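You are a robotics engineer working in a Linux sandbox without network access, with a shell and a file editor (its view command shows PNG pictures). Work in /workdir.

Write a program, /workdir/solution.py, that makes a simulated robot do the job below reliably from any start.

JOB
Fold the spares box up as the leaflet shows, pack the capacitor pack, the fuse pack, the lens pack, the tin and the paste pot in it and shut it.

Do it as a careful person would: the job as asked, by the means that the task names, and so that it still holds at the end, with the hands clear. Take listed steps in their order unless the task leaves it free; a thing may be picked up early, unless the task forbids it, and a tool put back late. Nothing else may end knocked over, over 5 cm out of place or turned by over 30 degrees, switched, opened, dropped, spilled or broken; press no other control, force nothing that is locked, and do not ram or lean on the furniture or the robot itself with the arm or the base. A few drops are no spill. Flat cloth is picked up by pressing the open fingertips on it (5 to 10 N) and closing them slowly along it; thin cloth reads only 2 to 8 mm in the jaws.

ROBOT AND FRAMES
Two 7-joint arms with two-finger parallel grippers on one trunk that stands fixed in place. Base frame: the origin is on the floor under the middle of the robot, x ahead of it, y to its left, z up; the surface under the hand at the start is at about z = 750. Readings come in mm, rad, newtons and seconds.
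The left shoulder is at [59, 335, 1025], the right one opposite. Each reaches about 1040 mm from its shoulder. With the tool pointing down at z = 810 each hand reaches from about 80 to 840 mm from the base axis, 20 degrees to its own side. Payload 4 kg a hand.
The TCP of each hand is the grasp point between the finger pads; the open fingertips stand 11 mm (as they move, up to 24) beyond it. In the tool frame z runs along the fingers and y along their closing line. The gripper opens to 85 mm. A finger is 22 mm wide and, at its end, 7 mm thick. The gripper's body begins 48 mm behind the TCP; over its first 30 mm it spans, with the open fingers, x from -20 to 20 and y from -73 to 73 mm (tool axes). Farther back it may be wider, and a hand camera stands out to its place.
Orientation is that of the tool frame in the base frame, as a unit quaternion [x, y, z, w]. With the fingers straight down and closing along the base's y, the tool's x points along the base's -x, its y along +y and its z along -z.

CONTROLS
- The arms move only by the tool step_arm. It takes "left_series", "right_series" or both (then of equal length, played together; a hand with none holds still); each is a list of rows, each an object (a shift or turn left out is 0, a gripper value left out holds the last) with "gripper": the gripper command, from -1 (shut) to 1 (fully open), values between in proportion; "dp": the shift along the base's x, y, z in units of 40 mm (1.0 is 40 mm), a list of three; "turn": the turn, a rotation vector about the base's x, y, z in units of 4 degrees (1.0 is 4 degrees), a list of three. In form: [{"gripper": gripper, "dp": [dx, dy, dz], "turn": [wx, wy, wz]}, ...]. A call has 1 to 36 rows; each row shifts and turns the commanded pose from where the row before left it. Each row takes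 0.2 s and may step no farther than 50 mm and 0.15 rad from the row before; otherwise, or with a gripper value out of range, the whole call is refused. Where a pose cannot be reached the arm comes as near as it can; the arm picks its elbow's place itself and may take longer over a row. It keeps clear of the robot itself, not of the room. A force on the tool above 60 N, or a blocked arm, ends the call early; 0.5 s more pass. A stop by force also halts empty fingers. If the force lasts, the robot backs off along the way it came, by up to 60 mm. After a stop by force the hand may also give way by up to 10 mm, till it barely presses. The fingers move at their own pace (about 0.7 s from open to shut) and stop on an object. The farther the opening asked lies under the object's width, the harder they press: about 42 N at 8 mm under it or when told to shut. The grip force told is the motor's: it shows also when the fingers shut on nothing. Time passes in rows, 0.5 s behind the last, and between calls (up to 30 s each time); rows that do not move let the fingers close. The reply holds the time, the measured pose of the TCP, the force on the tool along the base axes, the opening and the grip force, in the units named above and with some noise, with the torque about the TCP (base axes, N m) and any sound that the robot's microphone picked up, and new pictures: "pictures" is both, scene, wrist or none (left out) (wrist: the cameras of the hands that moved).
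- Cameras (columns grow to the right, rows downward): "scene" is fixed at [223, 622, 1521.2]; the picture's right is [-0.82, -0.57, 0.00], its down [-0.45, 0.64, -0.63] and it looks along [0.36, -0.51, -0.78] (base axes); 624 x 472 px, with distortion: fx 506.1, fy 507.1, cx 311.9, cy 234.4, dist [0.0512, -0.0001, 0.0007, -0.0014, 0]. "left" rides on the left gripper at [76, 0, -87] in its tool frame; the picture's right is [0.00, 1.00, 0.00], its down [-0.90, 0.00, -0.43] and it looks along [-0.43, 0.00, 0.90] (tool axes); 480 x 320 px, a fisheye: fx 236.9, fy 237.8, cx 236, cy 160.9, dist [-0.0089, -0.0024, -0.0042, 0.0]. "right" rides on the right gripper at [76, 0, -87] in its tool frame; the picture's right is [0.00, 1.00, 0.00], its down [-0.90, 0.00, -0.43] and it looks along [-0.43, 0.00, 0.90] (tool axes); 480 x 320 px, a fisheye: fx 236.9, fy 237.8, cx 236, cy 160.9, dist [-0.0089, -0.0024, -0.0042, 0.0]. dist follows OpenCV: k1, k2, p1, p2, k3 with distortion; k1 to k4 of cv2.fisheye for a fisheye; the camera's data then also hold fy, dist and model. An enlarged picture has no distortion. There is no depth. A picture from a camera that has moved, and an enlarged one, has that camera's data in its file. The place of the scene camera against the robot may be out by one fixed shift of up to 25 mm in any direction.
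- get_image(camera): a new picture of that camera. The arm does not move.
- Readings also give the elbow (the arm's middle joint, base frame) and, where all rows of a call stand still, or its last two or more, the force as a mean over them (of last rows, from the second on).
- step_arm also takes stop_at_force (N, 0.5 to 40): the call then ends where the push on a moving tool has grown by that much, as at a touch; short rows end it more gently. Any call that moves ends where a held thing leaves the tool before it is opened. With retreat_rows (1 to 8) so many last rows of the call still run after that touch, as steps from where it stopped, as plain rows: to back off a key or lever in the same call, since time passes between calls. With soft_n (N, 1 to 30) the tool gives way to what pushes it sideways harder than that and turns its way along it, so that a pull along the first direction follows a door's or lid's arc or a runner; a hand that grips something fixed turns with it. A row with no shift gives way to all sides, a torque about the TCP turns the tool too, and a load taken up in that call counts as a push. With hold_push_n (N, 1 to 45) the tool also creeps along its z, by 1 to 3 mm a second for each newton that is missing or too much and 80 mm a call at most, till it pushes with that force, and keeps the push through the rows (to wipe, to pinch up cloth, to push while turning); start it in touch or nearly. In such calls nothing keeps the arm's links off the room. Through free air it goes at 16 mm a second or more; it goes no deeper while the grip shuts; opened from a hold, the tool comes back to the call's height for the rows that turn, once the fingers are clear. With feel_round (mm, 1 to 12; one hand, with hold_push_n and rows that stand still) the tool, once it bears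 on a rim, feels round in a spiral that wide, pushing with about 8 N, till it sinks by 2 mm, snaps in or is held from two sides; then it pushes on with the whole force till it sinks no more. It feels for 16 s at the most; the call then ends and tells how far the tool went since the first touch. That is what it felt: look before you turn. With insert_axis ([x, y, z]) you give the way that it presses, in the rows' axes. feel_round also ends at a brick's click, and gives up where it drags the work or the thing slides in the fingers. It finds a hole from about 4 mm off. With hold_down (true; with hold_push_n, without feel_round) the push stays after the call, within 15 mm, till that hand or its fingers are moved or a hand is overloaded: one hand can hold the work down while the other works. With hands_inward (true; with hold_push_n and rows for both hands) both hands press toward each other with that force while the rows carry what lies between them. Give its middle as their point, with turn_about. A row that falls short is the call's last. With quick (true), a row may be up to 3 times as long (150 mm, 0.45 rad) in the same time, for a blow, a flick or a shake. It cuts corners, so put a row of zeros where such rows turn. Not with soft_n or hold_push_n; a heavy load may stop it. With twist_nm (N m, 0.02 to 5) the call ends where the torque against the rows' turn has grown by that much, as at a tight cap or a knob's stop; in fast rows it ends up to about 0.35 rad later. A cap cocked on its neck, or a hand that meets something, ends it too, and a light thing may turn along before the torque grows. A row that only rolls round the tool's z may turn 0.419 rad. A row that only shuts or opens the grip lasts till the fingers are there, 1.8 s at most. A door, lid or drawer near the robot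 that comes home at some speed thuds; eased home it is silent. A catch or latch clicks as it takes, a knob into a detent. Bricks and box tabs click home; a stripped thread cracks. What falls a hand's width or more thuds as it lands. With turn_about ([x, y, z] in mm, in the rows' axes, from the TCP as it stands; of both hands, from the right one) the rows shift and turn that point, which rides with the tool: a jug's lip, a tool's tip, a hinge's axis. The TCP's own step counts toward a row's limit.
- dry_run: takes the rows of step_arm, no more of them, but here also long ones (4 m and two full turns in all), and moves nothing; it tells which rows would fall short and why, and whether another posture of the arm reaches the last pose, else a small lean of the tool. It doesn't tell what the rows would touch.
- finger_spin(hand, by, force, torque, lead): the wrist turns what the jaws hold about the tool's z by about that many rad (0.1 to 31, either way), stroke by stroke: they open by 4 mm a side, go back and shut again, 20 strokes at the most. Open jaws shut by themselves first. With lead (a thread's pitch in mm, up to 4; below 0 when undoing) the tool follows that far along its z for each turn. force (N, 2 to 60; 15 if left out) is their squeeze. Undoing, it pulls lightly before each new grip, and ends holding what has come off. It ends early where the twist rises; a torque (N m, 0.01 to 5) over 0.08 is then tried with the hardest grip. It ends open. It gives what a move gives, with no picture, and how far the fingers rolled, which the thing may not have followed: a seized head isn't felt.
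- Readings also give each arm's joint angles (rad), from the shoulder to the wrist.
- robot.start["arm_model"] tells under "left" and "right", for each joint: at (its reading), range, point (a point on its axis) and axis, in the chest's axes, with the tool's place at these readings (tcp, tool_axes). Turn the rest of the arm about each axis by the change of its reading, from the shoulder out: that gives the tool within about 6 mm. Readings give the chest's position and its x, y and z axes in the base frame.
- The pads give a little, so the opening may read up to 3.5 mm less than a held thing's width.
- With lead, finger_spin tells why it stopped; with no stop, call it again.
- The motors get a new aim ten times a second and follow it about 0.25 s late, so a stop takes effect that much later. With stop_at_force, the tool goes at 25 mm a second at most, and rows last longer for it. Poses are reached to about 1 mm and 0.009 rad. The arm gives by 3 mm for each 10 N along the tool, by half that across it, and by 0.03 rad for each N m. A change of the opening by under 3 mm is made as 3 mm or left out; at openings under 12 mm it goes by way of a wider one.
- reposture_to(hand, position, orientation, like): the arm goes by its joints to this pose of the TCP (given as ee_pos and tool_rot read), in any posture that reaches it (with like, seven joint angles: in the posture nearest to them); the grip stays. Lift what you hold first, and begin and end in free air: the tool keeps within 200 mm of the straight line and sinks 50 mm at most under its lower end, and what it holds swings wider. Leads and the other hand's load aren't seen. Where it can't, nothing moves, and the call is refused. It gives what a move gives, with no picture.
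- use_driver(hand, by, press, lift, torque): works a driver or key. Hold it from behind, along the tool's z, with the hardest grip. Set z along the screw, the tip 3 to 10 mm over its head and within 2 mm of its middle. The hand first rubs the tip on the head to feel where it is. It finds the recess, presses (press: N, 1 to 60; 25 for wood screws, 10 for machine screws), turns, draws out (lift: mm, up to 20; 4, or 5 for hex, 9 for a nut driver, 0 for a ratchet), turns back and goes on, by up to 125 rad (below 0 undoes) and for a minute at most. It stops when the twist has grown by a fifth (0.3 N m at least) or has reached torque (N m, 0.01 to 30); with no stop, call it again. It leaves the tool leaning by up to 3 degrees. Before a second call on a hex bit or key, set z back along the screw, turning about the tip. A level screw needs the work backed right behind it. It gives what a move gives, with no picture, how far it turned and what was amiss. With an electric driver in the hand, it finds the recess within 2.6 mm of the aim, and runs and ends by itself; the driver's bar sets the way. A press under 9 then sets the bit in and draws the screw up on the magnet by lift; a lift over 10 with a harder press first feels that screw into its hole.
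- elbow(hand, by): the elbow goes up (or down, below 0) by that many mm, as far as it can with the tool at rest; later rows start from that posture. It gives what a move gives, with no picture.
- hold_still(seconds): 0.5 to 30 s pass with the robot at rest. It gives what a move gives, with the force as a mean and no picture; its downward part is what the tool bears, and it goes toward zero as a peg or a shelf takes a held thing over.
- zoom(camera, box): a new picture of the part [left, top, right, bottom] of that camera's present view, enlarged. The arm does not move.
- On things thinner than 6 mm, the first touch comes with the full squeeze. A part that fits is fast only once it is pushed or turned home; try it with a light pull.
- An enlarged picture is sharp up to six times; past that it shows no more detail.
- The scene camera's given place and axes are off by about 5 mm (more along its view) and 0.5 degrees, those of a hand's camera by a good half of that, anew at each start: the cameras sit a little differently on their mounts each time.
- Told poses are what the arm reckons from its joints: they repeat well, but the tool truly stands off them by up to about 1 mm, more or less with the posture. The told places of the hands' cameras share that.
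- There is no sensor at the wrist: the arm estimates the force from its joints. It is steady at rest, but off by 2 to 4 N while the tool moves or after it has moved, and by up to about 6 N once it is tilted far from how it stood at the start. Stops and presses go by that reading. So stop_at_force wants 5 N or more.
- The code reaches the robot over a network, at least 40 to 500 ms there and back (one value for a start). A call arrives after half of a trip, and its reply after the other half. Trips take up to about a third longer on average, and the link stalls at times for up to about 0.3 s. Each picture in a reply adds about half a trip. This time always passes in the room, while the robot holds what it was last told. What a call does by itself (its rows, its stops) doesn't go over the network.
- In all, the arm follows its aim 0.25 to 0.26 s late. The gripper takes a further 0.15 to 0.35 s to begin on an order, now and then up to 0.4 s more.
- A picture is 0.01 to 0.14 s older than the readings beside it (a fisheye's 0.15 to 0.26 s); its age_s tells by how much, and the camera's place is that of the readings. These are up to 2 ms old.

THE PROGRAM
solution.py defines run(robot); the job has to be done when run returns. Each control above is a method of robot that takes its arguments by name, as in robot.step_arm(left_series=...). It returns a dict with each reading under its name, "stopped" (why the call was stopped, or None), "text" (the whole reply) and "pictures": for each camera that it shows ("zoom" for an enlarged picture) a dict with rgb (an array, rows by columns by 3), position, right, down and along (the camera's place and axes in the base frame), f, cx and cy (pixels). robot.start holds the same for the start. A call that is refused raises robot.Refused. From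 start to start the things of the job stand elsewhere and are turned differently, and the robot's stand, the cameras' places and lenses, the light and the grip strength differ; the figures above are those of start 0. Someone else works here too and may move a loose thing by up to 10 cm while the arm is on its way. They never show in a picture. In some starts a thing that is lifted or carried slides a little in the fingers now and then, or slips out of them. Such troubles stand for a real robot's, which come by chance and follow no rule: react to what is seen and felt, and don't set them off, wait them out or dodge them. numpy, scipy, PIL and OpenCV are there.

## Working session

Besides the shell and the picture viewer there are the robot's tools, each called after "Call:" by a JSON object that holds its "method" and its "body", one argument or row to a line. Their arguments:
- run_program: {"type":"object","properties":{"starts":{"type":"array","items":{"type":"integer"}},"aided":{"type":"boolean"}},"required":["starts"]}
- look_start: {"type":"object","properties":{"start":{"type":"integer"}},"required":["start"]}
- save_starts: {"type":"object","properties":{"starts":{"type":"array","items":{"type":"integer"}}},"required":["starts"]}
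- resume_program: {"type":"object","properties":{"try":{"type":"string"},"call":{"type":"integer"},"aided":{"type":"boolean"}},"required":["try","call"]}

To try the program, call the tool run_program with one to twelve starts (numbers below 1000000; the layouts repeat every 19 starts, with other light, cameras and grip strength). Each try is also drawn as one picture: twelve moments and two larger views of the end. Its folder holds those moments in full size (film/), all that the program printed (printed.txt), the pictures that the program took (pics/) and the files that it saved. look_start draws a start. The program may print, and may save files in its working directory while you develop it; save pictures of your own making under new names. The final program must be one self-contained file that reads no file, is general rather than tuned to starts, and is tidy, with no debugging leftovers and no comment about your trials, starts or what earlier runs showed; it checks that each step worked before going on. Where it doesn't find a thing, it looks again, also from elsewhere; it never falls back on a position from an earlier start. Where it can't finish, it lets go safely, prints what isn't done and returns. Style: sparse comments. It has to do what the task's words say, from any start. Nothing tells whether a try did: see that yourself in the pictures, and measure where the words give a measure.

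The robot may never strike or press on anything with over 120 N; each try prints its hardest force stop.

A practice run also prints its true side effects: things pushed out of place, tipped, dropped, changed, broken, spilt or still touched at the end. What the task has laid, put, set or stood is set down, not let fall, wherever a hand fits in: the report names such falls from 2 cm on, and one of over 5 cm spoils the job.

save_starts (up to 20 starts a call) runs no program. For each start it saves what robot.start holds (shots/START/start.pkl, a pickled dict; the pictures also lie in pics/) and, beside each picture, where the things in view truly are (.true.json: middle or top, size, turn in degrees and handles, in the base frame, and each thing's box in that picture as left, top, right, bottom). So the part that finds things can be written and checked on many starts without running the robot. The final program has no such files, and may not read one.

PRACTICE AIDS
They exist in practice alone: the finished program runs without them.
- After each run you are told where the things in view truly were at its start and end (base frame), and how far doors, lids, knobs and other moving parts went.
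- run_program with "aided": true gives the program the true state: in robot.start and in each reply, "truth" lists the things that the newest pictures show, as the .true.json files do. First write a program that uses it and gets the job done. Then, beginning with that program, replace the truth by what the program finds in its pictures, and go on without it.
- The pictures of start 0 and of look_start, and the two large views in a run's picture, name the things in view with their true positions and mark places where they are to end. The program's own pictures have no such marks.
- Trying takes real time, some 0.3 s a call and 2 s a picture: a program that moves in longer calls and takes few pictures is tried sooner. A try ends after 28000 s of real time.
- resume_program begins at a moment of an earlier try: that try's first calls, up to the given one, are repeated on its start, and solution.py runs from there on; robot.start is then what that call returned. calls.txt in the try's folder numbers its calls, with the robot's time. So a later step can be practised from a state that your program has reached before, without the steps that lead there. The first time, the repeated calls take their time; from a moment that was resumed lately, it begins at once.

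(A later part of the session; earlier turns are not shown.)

View /workdir/tmp/a.png

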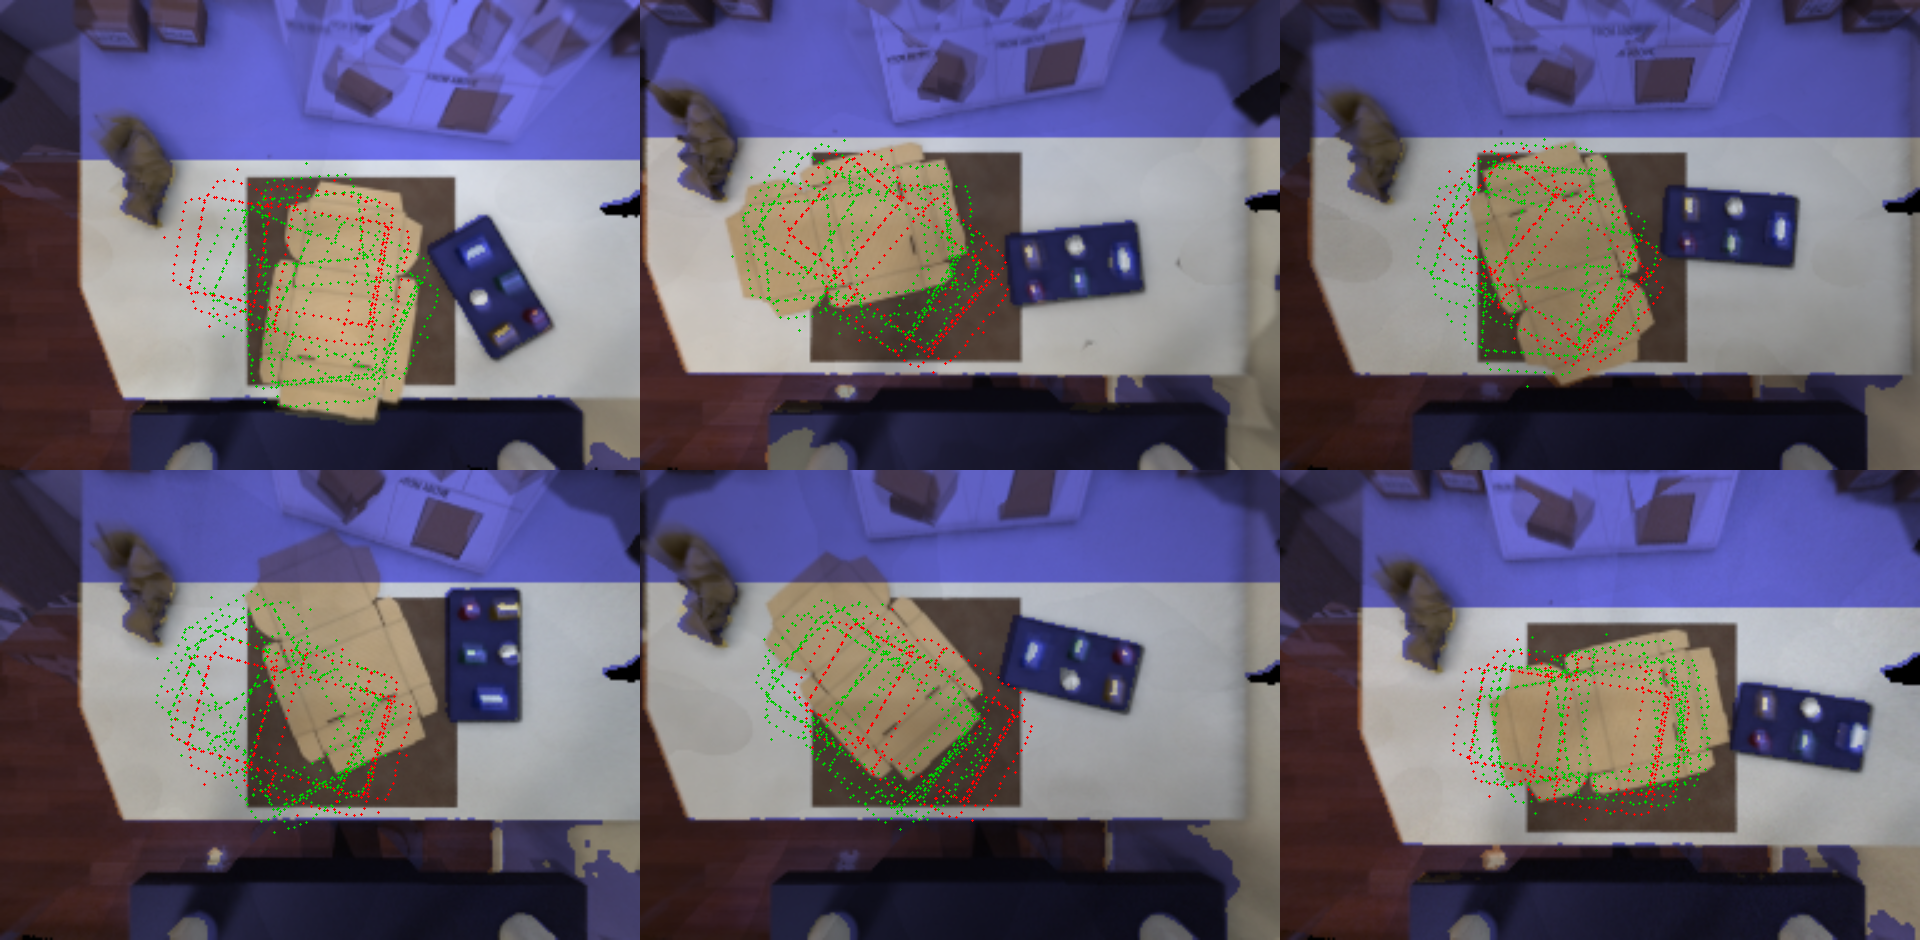

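```bash
cd /workdir; ls; ls src exp tmp; cat mk.sh; cat src/core.py
```

```text
__pycache__
exp
mk.sh
pics
runs
shots
solution.py
src
start0
tmp
exp:
e1.py
e2.py
e3.py
e4.py
e5.py
e6.py
e7.py
e8.py
f1.py
f10.py
f11.py
f12.py
f13.py
f14.py
f15.py
f16.py
f17.py
f18.py
f19.py
f2.py
f3.py
f4.py
f5.py
f6.py
f7.py
f8.py
f9.py
g1.py

src:
core.py
core_old.py
dev.py
dev_old.py
fold.py
fold_old.py
lib0.py
lib1.py
ops.py
plan.py
see.py

tmp:
a.png
b.png
col.py
geo.py
log.txt
m0.png
m12.png
m18.png
m6.png
mont.py
rect.py
sheet.py
tf.py
tm.py
top.py
tp.py
tr.py
tv.py
#!/bin/bash
cat "$@" > /workdir/solution.py; python3 -m py_compile /workdir/solution.py
import re

import cv2
import numpy as np
from scipy.spatial.transform import Rotation

LEFT, RIGHT = 'left', 'right'
HANDS = (LEFT, RIGHT)
OTHER = {LEFT: RIGHT, RIGHT: LEFT}
MIRROR = {LEFT: 1, RIGHT: -1}
TABLE = 750.0
UP = np.array([0.0, 0.0, 1.0])
DOWN = Rotation.from_quat([1, 0, 0, 0])
SHOULDER = {LEFT: np.array([59.0, 335.0, 1025.0]), RIGHT: np.array([59.0, -335.0, 1025.0])}
UPPER_ARM, FOREARM, WRIST_TO_TCP = 420.8, 314.4, 309.5
FINGER = 11.0  # half the width of a finger
GIVE = 0.6  # mm that a fingertip yields sideways for each newton


class Trouble(Exception):
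    pass


def sin(a):
    return np.sin(np.radians(a))


def cos(a):
    return np.cos(np.radians(a))


def heading(a):
    return np.array([cos(a), sin(a), 0.0])


def bearing(v):
    return np.degrees(np.arctan2(v[1], v[0]))


def wrap(a):
    return (a + 180) % 360 - 180


def turn_z(a):
    return Rotation.from_euler('z', a, degrees=True)


class Frame:
    """A frame lying on the table."""

    def __init__(self, x, y, yaw):
        self.origin = np.array([x, y, TABLE], float)
        self.yaw = float(yaw)
        self.axes = turn_z(yaw).as_matrix()

    def world(self, q):
        return self.origin + np.asarray(q, float) @ self.axes.T

    def local(self, p):
        return (np.asarray(p, float) - self.origin) @ self.axes


WORLD = Frame(0, 0, 0)

# A hand pose is [fingertip x, y, z, bearing of its camera, lean of the hand along x, y, opening].


def tip_length(opening):
    return np.sqrt(57.5 ** 2 - (opening / 2 - 5.5) ** 2) - 33


def rotation_of(s):
    return Rotation.from_rotvec(np.radians([-s[5], s[4], 0])) * turn_z(s[3]) * DOWN


def tcp_of(s):
    return s[:3] - rotation_of(s).apply([0, 0, tip_length(s[6])])


def pose(frame, point, camera, lean=(0, 0), opening=0.0):
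    lean = frame.axes @ [lean[0], lean[1], 0]
    return np.array([*frame.world(point), camera + frame.yaw, lean[0], lean[1], opening], float)


def on_edge(frame, point, camera, toward, lean, upper=False):
    """Shut fingers leaning toward a bearing, with the lower or the upper edge of their end at the point."""
    half = FINGER * abs(cos(camera - toward)) + 4 * abs(sin(camera - toward))
    offset = half * (cos(lean) * heading(toward) - sin(lean) * UP)
    return pose(frame, point + (offset if upper else -offset), camera, lean * heading(toward))


def moved(s, shift=(0, 0, 0), opening=None):
    s = s.copy()
    s[:3] += shift
    if opening is not None:
        s[6] = opening
    return s


def wrist_of(s):
    return tcp_of(s) - rotation_of(s).apply([0, 0, WRIST_TO_TCP])


def unwind(hand, s):
    """The same pose, its camera bearing counted on the turn that the wrist can make."""
    s = s.copy()
    radial = bearing(wrist_of(s) - SHOULDER[hand])
    s[3] = radial + wrap(s[3] - radial)
    return s


def rows_between(a, b, speed, spin):
    turn = abs(b[3] - a[3]) + np.linalg.norm(b[4:6] - a[4:6])
    return max(1, int(np.ceil(max(np.linalg.norm(tcp_of(b) - tcp_of(a)) / speed, turn / spin) - 1e-6)))


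def posture(hand, s):
    """Joint angles in degrees and the elbow's place, with the elbow straight up."""
    d = wrist_of(s) - SHOULDER[hand]
    span = np.clip(np.linalg.norm(d), 120, UPPER_ARM + FOREARM - 0.1)
    bend = np.degrees(np.arccos((span ** 2 - UPPER_ARM ** 2 - FOREARM ** 2) / (2 * UPPER_ARM * FOREARM)))
    tilt = np.degrees(np.arctan2(np.hypot(d[0], d[1]), d[2]) - np.arctan2(FOREARM * sin(bend), UPPER_ARM + FOREARM * cos(bend)))
    forearm = Rotation.from_euler('ZY', [bearing(d), tilt + bend], degrees=True)
    wrist = (forearm.inv() * rotation_of(s) * turn_z(180)).as_euler('ZYZ', degrees=True)
    elbow = SHOULDER[hand] + UPPER_ARM * (heading(bearing(d)) * sin(tilt) + UP * cos(tilt))
    return np.array([-bearing(d), tilt, 0, bend, *wrist]) * MIRROR[hand] ** np.arange(1, 8), elbow


# Balls round a finger: how far out from the tool's axis, how much farther for each mm of opening, how far behind the tip, radius.
FINGER_BALLS = np.array([(4, 0.5, 6, 14), (4, 0.5, 22, 14), (12, 0.5, 40, 20), (22, 0.5, 58, 22), (32, 0.35, 76, 23), (38, 0.1, 95, 23)])
BODY_BALLS = np.array([(80, 0, 129, 35), (50, 0, 140, 28)] + [(0, 0, back, 46) for back in range(130, 340, 40)], float)


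def balls(hand, s):
    """Centres and radii of balls that cover the hand and its arm."""
    fingers = [(0, side * (out + gain * s[6]), back, radius) for out, gain, back, radius in FINGER_BALLS for side in (-1, 1)]
    body = BODY_BALLS + [0, 0, tip_length(s[6]) - tip_length(0), 0]
    own = np.vstack([fingers, body])
    elbow, wrist = posture(hand, s)[1], wrist_of(s)
    arm = [wrist + t * (elbow - wrist) for t in np.linspace(0.17, 1, 6)] + [elbow + t * (SHOULDER[hand] - elbow) for t in (0.2, 0.4, 0.6)]
    return np.vstack([s[:3] + rotation_of(s).apply(own[:, :3] * [1, 1, -1]), arm]), np.concatenate([own[:, 3], [52] * len(arm)])


def clearance(poses):
    (a, ra), (b, rb) = (balls(h, poses[h]) for h in HANDS)
    return (np.linalg.norm(a[:, None] - b, axis=2) - ra[:, None] - rb).min()


def ease(hand, s):
    """About how many mm a pose lies inside what the arm can do."""
    span = np.linalg.norm(wrist_of(s) - SHOULDER[hand])
    return min(700 - span, span - 260, 3 * (170 - abs(posture(hand, s)[0][6])), np.hypot(s[0], s[1]) - 270)


class Arms:
    def __init__(self, robot):
        self.robot = robot
        self.settled = True
        self.reading = robot.start
        self.goal = {}
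        for hand in HANDS:
            s = self.measured(hand, 0)
            roll = np.degrees(self.reading[hand + '_joint angles'][6])
            self.goal[hand] = self.measured(hand, bearing(wrist_of(s) - SHOULDER[hand]) - MIRROR[hand] * roll)

    def take(self, reply):
        if 'left_ee_pos' in reply:
            self.reading = reply
        return reply

    def measured(self, hand, near=None):
        near = self.goal[hand][3] if near is None else near
        rot = Rotation.from_quat(self.reading[hand + '_tool_rot'])
        opening = float(np.clip(self.opening(hand), 0, 85))
        up = -rot.apply(UP)
        side = np.hypot(up[0], up[1])
        lean = up[:2] / max(side, 1e-9) * np.degrees(np.arctan2(side, up[2]))
        upright = Rotation.from_rotvec(np.radians([lean[1], -lean[0], 0])) * rot
        camera = near + wrap(bearing(upright.apply([1, 0, 0])) - near)
        tip = np.array(self.reading[hand + '_ee_pos']) - up * tip_length(opening)
        return np.array([*tip, camera, *lean, opening])

    def opening(self, hand):
        return self.reading[hand + '_grip_width']

    def force(self, hand):
        return np.array(self.reading[hand + '_contact_force'], float)

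    def resync(self, hand):
        s = self.measured(hand)
        tcp = tcp_of(s)
        s[6] = self.goal[hand][6]
        self.goal[hand] = moved(s, tcp - tcp_of(s))

    def move(self, ways, speed=40, spin=7.5, **options):
        """Takes each hand through its list of poses; speed in mm and spin in degrees a row."""
        count = max(len(way) for way in ways.values())
        ways = {h: [unwind(h, s) for s in way + way[-1:] * (count - len(way))] for h, way in ways.items()}
        done = misses = 0
        while True:
            paths, progress = {h: [self.goal[h]] for h in ways}, [done]
            while progress[-1] < count and len(progress) <= 36:
                left = max(rows_between(paths[h][-1], ways[h][progress[-1]], speed, spin) for h in ways)
                for h, path in paths.items():
                    path.append(path[-1] + (ways[h][progress[-1]] - path[-1]) / left)
                progress.append(progress[-1] + (left == 1))
            series = {h + '_series': self.rows(path) for h, path in paths.items()}
            reply = self.take(self.robot.step_arm(**series, **options))
            self.settled = False
            short = {h: int(row) for h, row in re.findall(r'(left|right) hand out of reach[^\n]*?row (\d+)', reply['text'])}
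            last = min([*short.values(), len(progress) - 1])
            done, misses = progress[last], misses + bool(short)
            for h, path in paths.items():
                self.goal[h] = path[last]
                if reply['stopped'] or h in short:
                    self.resync(h)
            if misses > 3:
                raise Trouble('a pose is out of reach')
            if reply['stopped'] and 'stop_at_force' not in options:
                raise Trouble(reply['stopped'])
            if reply['stopped'] or done == count:
                return reply

    @staticmethod
    def rows(path):
        rows = []
        for a, b in zip(path, path[1:]):
            rows.append({'dp': list((tcp_of(b) - tcp_of(a)) / 40),
                         'turn': list(np.degrees((rotation_of(b) * rotation_of(a).inv()).as_rotvec()) / 4),
                         'gripper': float(np.clip(b[6] / 42.5 - 1, -1, 1))})
        return rows

    def go(self, hand, *way, **options):
        return self.move({hand: list(way)}, **options)

    def travel(self, targets, height):
        """Up, across and down."""
        ways = {}
        for h, target in targets.items():
            here = self.goal[h]
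            ways[h] = [moved(here, UP * max(0, TABLE + height - here[2])), moved(target, UP * max(0, TABLE + height - target[2])), target]
        return self.move(ways)

    def wait(self, seconds):
        self.settled = True
        return self.take(self.robot.hold_still(seconds=seconds))

    def look(self, hand):
        if not self.settled:
            self.wait(0.5)
        picture = self.take(self.robot.get_image(camera=hand))['pictures'][hand]
        return picture, {h: self.measured(h) for h in HANDS}
```

```bash
cd /workdir; cat src/see.py; cat src/plan.py
```

```text
# ---------------------------------------------------------------- the blank, in its own frame: x along the front, y toward the lid

BASE_X, BASE_Y, WALL, THICK = 101.5, 71.5, 45.0, 3.0
LID_END, TUCK = 249.5, 37.0


def strip(y0, y1, half0, half1):
    return [(-half0, y0), (half0, y0), (half1, y1), (-half1, y1)]


INNER_EDGE = [(96, -165), (74, -165), (73, -168), (40, -168), (39, -165)]
# name: parent, a point of the crease, the bearing from the crease into the panel, outline
PANELS = {
    'base': (None, (0, 0), 0, strip(-BASE_Y, BASE_Y, BASE_X, BASE_X)),
    'front wall': ('base', (0, -71.5), -90, strip(-71.5, -116.5, 102.5, 102.5)),
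    'wall top': ('front wall', (0, -116.5), -90, strip(-116.5, -123.3, 98, 98)),
    'inner wall': ('wall top', (0, -123.3), -90, [(98.5, -123.3), *INNER_EDGE, *[(-x, y) for x, y in INNER_EDGE[::-1]], (-98.5, -123.3)]),
    'back wall': ('base', (0, 71.5), 90, strip(71.5, 116.5, 101.5, 101.5)),
    'lid': ('back wall', (0, 116.5), 90, strip(116.5, LID_END, 97, 97)),
    'flap': ('lid', (0, LID_END), 90, strip(LID_END, LID_END + TUCK, 92, 80.5)),
}
for _side in (-1, 1):
    for _name, _parent, _crease, _out, _outline in (
            ('side', 'base', (101.5, 0), 90 - 90 * _side, [(101.5, -68.5), (146.5, -68.5), (146.5, 68.5), (101.5, 68.5)]),
            ('front ear', ('side', _side), (124, -68), -90, [(104.5, -68), (144.5, -68), (144.5, -106), (135, -126), (104.5, -126)]),
            ('back ear', ('side', _side), (124, 68), 90, [(104.5, 68), (144.5, 68), (144.5, 102), (135, 121.5), (104.5, 121.5)]),
            ('wing', 'lid', (97, 196), 90 - 90 * _side,
             [(97, 123), (105, 124), (115, 133), (125, 148), (133.5, 163), (133.5, 229), (97, 245)])):
        PANELS[_name, _side] = (_parent, (_side * _crease[0], _crease[1]), _out, [(_side * x, y) for x, y in _outline])


def along_outline(outline, step=9):
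    """Points along an outline, and the direction of the outline at each."""
    corners = np.array([(*p, THICK / 2) for p in outline])
    points, directions = [], []
    for a, b in zip(corners, np.roll(corners, -1, axis=0)):
        length = np.linalg.norm(b - a)
        count = int(np.ceil(length / step))
        points += [a + (b - a) * (i + 0.5) / count for i in range(count)]
        directions += [(b - a) / length] * count
    return np.array(points), np.array(directions)


OUTLINES = {name: along_outline(panel[3]) for name, panel in PANELS.items()}


def placements(frame, angles):
    """For each panel, the matrix and offset that take its flat points into the room."""
    placed = {'base': (frame.axes, frame.origin)}
    for name, (parent, crease, out, _) in PANELS.items():
        if parent:
            axes, origin = placed[parent]
            hinge = np.array([*crease, THICK / 2])
            fold = cv2.Rodrigues(heading(out - 90) * np.radians(angles.get(name, 0)))[0]
            placed[name] = (axes @ fold, origin + axes @ (hinge - fold @ hinge))
    return placed


def carry(placement, points):
    return points @ placement[0].T + placement[1]


# ---------------------------------------------------------------- pictures

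PAD_HEEL = np.array([11, 0, -36.6])
CELL = 5.0
MAP_X, MAP_Y = np.arange(60, 1000, CELL), np.arange(-560, 720, CELL)


def sample(image, pixels):
    flat = pixels.reshape(-1, 2).astype(np.float32)
    padded = np.resize(flat, (len(flat) // 256 + 1, 256, 2))
    values = cv2.remap(image, padded, None, cv2.INTER_LINEAR)
    return values.reshape(-1, *image.shape[2:])[:len(flat)].reshape(*pixels.shape[:-1], *image.shape[2:])


def ramp(value, zero, one):
    return np.clip((value - zero) / (one - zero), 0, 1)


def tints(rgb, blur):
    """How much redder than green, how much greener than blue, and how bright each pixel is."""
    level = np.log(cv2.GaussianBlur(rgb, (0, 0), blur) + 3)
    return level[..., 0] - level[..., 1], level[..., 1] - level[..., 2], np.exp(level[..., 1])


class Camera:
    """What has been learnt of a hand camera: its error of place and its colour cast."""

    def __init__(self, hand):
        self.hand = hand
        self.error = np.zeros(6)
        self.gain = self.heel = None

    def balance(self, pictures):
        rgb = np.vstack([p['rgb'] for p in pictures]).astype(np.float32)
        red, yellow, light = tints(rgb, 1.5)
        pale = (np.abs(red - 0.08) < 0.2) & (np.abs(yellow - 0.06) < 0.17) & (light > 0.5 * np.percentile(light, 95)) & (rgb.max(axis=2) < 250)
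        white = np.median(rgb[pale], axis=0) if pale.sum() > 2000 else np.ones(3, np.float32)
        self.gain = white[1] / white

    def find_heel(self, pictures):
        """The pixel where the gap between the shut pads ends: a mark whose place on the tool is known."""
        light = np.log(np.mean([p['rgb'] for p in pictures], axis=(0, 3)) + 10).astype(np.float32)
        pads = np.zeros((21, 33), np.float32)
        pads[:14, 3:30], pads[:14, 15:18] = 1, [0.6, 0, 0.6]
        left, top = int(pictures[0]['cx']) - 50, int(pictures[0]['cy']) + 25
        match = cv2.matchTemplate(light[top:top + 80, left:left + 100], cv2.GaussianBlur(pads, (0, 0), 0.8), cv2.TM_CCOEFF_NORMED)
        _, score, _, corner = cv2.minMaxLoc(cv2.resize(match, None, fx=8, fy=8, interpolation=cv2.INTER_CUBIC))
        self.heel = (np.array(corner) - 3.5) / 8 + [left + 16, top + 13.5] if score > 0.6 else None


class View:
    def __init__(self, picture, camera, poses):
        self.camera = camera
        self.position = np.array(picture['position'], float)
        self.axes = np.array([picture[key] for key in ('right', 'down', 'along')], float)
        self.focus = np.array([picture['f'], picture['fy']])
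        self.centre = np.array([picture['cx'], picture['cy']])
        self.lens = [*picture['dist'][3::-1], 1]
        self.rgb = picture['rgb'].astype(np.float32) * camera.gain
        self.red, self.yellow, self.light = tints(self.rgb, 1.0)
        self.card = (ramp(self.yellow - 0.7 * self.red, 0.04, 0.11) * ramp(self.red, 0.03, 0.08) * ramp(self.red, 0.45, 0.35)
                     * ramp(self.yellow, 0.95, 0.75) * ramp(self.light, 20, 35))
        self.clear = self.unhidden(poses)
        self.heel = poses[camera.hand][:3] + rotation_of(poses[camera.hand]).apply(PAD_HEEL)

    def project(self, points, error=None):
        error = self.camera.error if error is None else error
        d = ((points - self.position) @ self.axes.T - error[:3]) @ cv2.Rodrigues(np.radians(error[3:]))[0]
        off = np.hypot(d[..., 0], d[..., 1]) + 1e-9
        angle = np.arctan2(off, d[..., 2])
        angle = np.where(angle < 1.3, angle * np.polyval(self.lens, angle ** 2), angle)
        return self.centre + self.focus * d[..., :2] * (angle / off)[..., None]

    def unhidden(self, poses):
        mask = np.zeros(self.light.shape, np.uint8)
        cv2.circle(mask, tuple(int(c) for c in self.centre), int(0.97 * self.focus[0]), 1, -1)
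        mask[:2], mask[-2:], mask[:, :2], mask[:, -2:] = 0, 0, 0, 0
        for hand in HANDS:
            centres, radii = balls(hand, poses[hand])
            for pixel, distance, radius in zip(self.project(centres), np.linalg.norm(centres - self.position, axis=1), radii):
                if distance > 1.8 * radius:
                    cv2.circle(mask, (int(pixel[0]), int(pixel[1])), int(1.1 * self.focus[0] * np.arcsin(radius / distance)), 0, -1)
        return mask.astype(np.float32)

    def shadow(self, placed):
        """The pixels that the card covers when its panels lie as placed."""
        mask = np.zeros(self.light.shape, np.uint8)
        for name, (points, _) in OUTLINES.items():
            for face in (-THICK / 2, THICK / 2):
                cv2.fillPoly(mask, [(self.project(carry(placed[name], points + face * UP)) * 16).astype(np.int32)], 1, shift=4)
        return mask.astype(np.float32)

    def edges(self, placed, reach):
        """Points of the card's silhouette, each with its normal and the pixel where that edge is seen."""
        shadow, found, expected = self.shadow(placed), {}, 0
        steps = np.arange(-reach - 3, reach + 3.1, 0.5)
        for name, (points, directions) in OUTLINES.items():
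            at = self.project(carry(placed[name], points))
            normal = (self.project(carry(placed[name], points + directions)) - at) @ [[0, 1], [-1, 0]]
            normal /= np.linalg.norm(normal, axis=1, keepdims=True) + 1e-9
            normal *= np.sign(np.sum(normal * (at - at.mean(axis=0)), axis=1, keepdims=True))
            top = np.sum((self.project(carry(placed[name], points + THICK / 2 * UP)) - at) * normal, axis=1)
            points = points + np.where(top > 0, 0.5, -0.2)[:, None] * THICK * UP
            at = self.project(carry(placed[name], points))
            line = at[:, None] + steps[:, None] * normal[:, None]
            covered = sample(shadow, line)
            keep = ((covered[:, steps >= 3].max(axis=1) < 0.5) & (covered[:, np.abs(steps + 2.5) < 1].min(axis=1) > 0.5)
                    & (sample(self.clear, line).min(axis=1) > 0.99))
            if not keep.any():
                continue
            expected += keep.sum()
            card, colour = sample(self.card, line[keep]), sample(self.rgb, line[keep])
            drop = card[:, :-12] - card[:, 12:]
            slope = np.linalg.norm(colour[:, 7:-5] - colour[:, 5:-7], axis=2)
            peak = np.argmax(slope * (drop > 0.5), axis=1)
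            near = np.abs(np.arange(slope.shape[1]) - peak[:, None]) <= 3
            weight = near * slope ** 2 + 1e-9
            offset = weight @ steps[6:-6] / weight.sum(axis=1)
            seen = drop[np.arange(len(peak)), peak] > 0.5
            if seen.any():
                found[name] = (points[keep][seen], normal[keep][seen], (at[keep] + offset[:, None] * normal[keep])[seen])
        return found, expected


def mosaic(views, image_of, height, unseen):
    """A map of the table's plane at that height, as the mean over the views."""
    grid = np.stack([*np.meshgrid(MAP_X, MAP_Y, indexing='ij'), np.full((len(MAP_X), len(MAP_Y)), TABLE + height)], axis=-1)
    total, weight = 1e-3 * unseen, 1e-3
    for view in views:
        pixels = view.project(grid)
        steep = ((view.position[2] - TABLE) / np.linalg.norm(grid - view.position, axis=2)) ** 4 * sample(view.clear, pixels)
        total, weight = total + steep * sample(image_of(view).astype(np.float32), pixels), weight + steep
    return total / weight


def search(views, angles, yaws):
    """The pose, on a coarse grid, at which most of the card's panels lie on card-coloured pixels."""
    placed = placements(WORLD, angles)
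    points = np.vstack([carry(placed[name], p[::3] + 0.08 * (p.mean(axis=0) - p[::3])) for name, (p, _) in OUTLINES.items()])
    heights = np.round((points[:, 2] - TABLE) / 14) * 14
    layers = {h: np.pad(cv2.blur(mosaic(views, lambda v: v.card, h, 0.6), (2, 2)), 70).astype(np.float32) for h in set(heights)}
    best = (-1, None)
    for yaw in yaws:
        cells = np.round(turn_z(yaw).apply(points)[:, :2] / CELL).astype(int) + 70
        score = sum(layers[h][i:i + len(MAP_X), j:j + len(MAP_Y)] for h, (i, j) in zip(heights, cells)) / len(points)
        i, j = np.unravel_index(score.argmax(), score.shape)
        if score[i, j] > best[0]:
            best = (score[i, j], Frame(MAP_X[i], MAP_Y[j], yaw))
    return best[1]


def fit(views, frame, angles, loose=(), cameras=(), reaches=(12, 6, 3), drift=8):
    """Fits the pose, the loose creases and the cameras' errors to the silhouettes.

    Returns the pose, the angles and the share of the silhouette that was found where it then belongs."""
    start = np.concatenate([frame.origin[:2], [frame.yaw], [angles.get(name, 0) for name in loose], *[c.error for c in cameras]])
    doubt = np.concatenate([[drift, drift, drift / 3], [4] * len(loose), [3, 3, 3, 0.3, 0.3, 0.3] * len(cameras)])

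    def unpack(x):
        errors = dict(zip(cameras, x[3 + len(loose):].reshape(-1, 6)))
        return Frame(*x[:3]), {**angles, **dict(zip(loose, x[3:]))}, errors

    def misses(x):
        frame, angles, errors = unpack(x)
        placed, parts = placements(frame, angles), [np.zeros(0)]
        for view, (found, _) in zip(views, edges):
            if found:
                points = np.vstack([carry(placed[name], edge[0]) for name, edge in found.items()])
                normals, pixels = (np.vstack([edge[k] for edge in found.values()]) for k in (1, 2))
                parts.append(np.sum((view.project(points, errors.get(view.camera)) - pixels) * normals, axis=1))
            if view.camera in errors and view.camera.heel is not None:
                parts.append(np.tile(view.project(view.heel, errors[view.camera]) - view.camera.heel, 60))
        return np.concatenate(parts)

    x = start.copy()
    for reach in reaches:
        edges = [view.edges(placements(*unpack(x)[:2]), reach) for view in views]
        for _ in range(3):
            miss = misses(x)
            slopes = np.array([(misses(x + step) - miss) / 0.05 for step in 0.05 * np.eye(len(x))])
            weighted = slopes / (1 + (miss / (0.3 * reach)) ** 2)
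            x = x - np.linalg.solve(weighted @ slopes.T + np.diag(doubt ** -2.0), weighted @ miss + (x - start) / doubt ** 2)
        for camera, error in unpack(x)[2].items():
            camera.error = error
    return *unpack(x)[:2], np.sum(np.abs(misses(x)) < 2) / max(40, sum(count for _, count in edges))


def likeliest(views, frame, angles, name, low, high):
    """The angle of a crease at which the card best covers what is card-coloured; a tie goes to the angle expected."""
    expected = angles.get(name, 0)
    candidates = [expected, *np.arange(low, high + 1, 7)]
    cover = [sum(np.sum((v.card - 0.5) * v.clear * v.shadow(placements(frame, {**angles, name: a}))) for v in views) - 2 * abs(a - expected)
             for a in candidates]
    return float(candidates[np.argmax(cover)])


def on_table(view):
    pale = (np.abs(view.red) < 0.12) & (np.abs(view.yellow) < 0.16) & (view.clear > 0)
    return pale & (view.light > 0.5 * np.percentile(view.light[pale], 80)) if pale.any() else pale


def on_mat(view):
    return (np.abs(view.red - 0.22) < 0.11) & (np.abs(view.yellow - 0.14) < 0.13) & (view.card < 0.3) & (view.light > 25)


def cells_of(points):
    return (np.clip(np.round((points[..., 0] - MAP_X[0]) / CELL), 0, len(MAP_X) - 1).astype(int),
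            np.clip(np.round((points[..., 1] - MAP_Y[0]) / CELL), 0, len(MAP_Y) - 1).astype(int))


def free_room(views, frame, angles):
    """A map of the distance to the nearest thing that is not bare table, and the x of the mat's far edge.

    The leaflet stands behind the mat and is as pale as the table, so nothing beyond that edge counts as free."""
    mat = mosaic(views, on_mat, 0, 0)
    blank = mosaic(views, lambda v: cv2.dilate(v.shadow(placements(frame, angles)), np.ones((9, 9))), 0, 0)
    blocked = cv2.medianBlur(np.uint8((mat + mosaic(views, on_table, 0, 0) < 0.5) & (blank < 0.5)), 3)
    blocked = cv2.morphologyEx(blocked, cv2.MORPH_OPEN, np.ones((2, 2)))
    rows = np.flatnonzero(cv2.morphologyEx(np.uint8(mat > 0.7), cv2.MORPH_OPEN, np.ones((4, 4))).sum(axis=1) > 5)
    far = MAP_X[rows[-1]] if len(rows) else MAP_X[-1]
    blocked[MAP_X > far + 30] = 1
    return CELL * (cv2.distanceTransform(1 - blocked, cv2.DIST_L2, 5) - cv2.distanceTransform(blocked, cv2.DIST_L2, 5)), far


# ---------------------------------------------------------------- where to work

RIM = np.vstack([points[::2] for name, (points, _) in OUTLINES.items() if name != 'base']) * [1, 1, 0]
MIDDLE = np.array([0.0, 60.0, 0.0])
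FINGER_SPOTS = np.array([(-172, 0, 0), (172, 0, 0), (-160, 196, 0), (160, 196, 0), (0, 315, 0), (0, -180, 0), (-125, -154, 0)], float)
WRIST_SPOTS = {LEFT: [(-150, 196), (150, 196), (0, 370), (-140, 100), (140, 100), (-165, 0)],
               RIGHT: [(-140, -100), (140, -100), (0, -190), (60, 30), (-60, 30)]}


def site_merit(room, origins, yaw):
    """The margin, in mm, of reach and of free table that the folding has at each origin."""
    def place(spots):
        return origins[..., None, :2] + np.asarray(spots)[:, :2] @ turn_z(yaw).as_matrix()[:2, :2].T

    free = room[cells_of(place(np.vstack([RIM, FINGER_SPOTS])))].min(axis=-1)
    reach = np.inf
    for hand in HANDS:
        spots = place(WRIST_SPOTS[hand])
        span = np.linalg.norm(spots - SHOULDER[hand][:2], axis=-1)
        reach = np.minimum(reach, np.min([680 - span, span - 255, np.linalg.norm(spots, axis=-1) - 280], axis=(0, -1)))
    far_side = np.max([680 - np.linalg.norm(place([(165, 0)])[..., 0, :] - SHOULDER[h][:2], axis=-1) for h in HANDS], axis=0)
    return np.minimum(np.minimum(reach, far_side), 2 * free + 15)


def best_site(room):
    origins = np.stack(np.meshgrid(np.arange(380, 640, 5.0), np.arange(-40, 340, 5.0)), axis=-1).reshape(-1, 2)
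    merits = {yaw: site_merit(room, origins, yaw) for yaw in range(-40, 1, 5)}
    yaw = max(merits, key=lambda yaw: merits[yaw].max())
    return Frame(*origins[merits[yaw].argmax()], yaw)


def slide_way(room, start, end, cost_of):
    """Frames that take the blank from start to end, turning it where it has most room."""
    def about(middle, yaw):
        return Frame(*(middle - turn_z(yaw).apply(MIDDLE))[:2], yaw)

    a, b, turn = start.world(MIDDLE), end.world(MIDDLE), wrap(end.yaw - start.yaw)
    best = (np.inf, None)
    for dx in range(-80, 81, 20):
        for dy in range(-80, 81, 20):
            via = (a + b) / 2 + [dx, dy, 0]
            stations = [(a, 0), (via, 0.15 * turn), (via, 0.85 * turn), (b, turn)]
            way = [about(p + t * (q - p), start.yaw + u + t * (v - u))
                   for (p, u), (q, v) in zip(stations, stations[1:]) for t in (0.25, 0.5, 0.75, 1)]
            squeeze = sum(np.sum(np.maximum(0, 20 - room[cells_of(f.world(RIM))]) ** 2) for f in way) / 100
            cost = squeeze + 0.2 * (np.linalg.norm(via - a) + np.linalg.norm(b - via))
            if cost < best[0]:
                best = min(best, (cost + sum(cost_of(f) for f in way[3::2]), way), key=lambda option: option[0])
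    return best[1]
```

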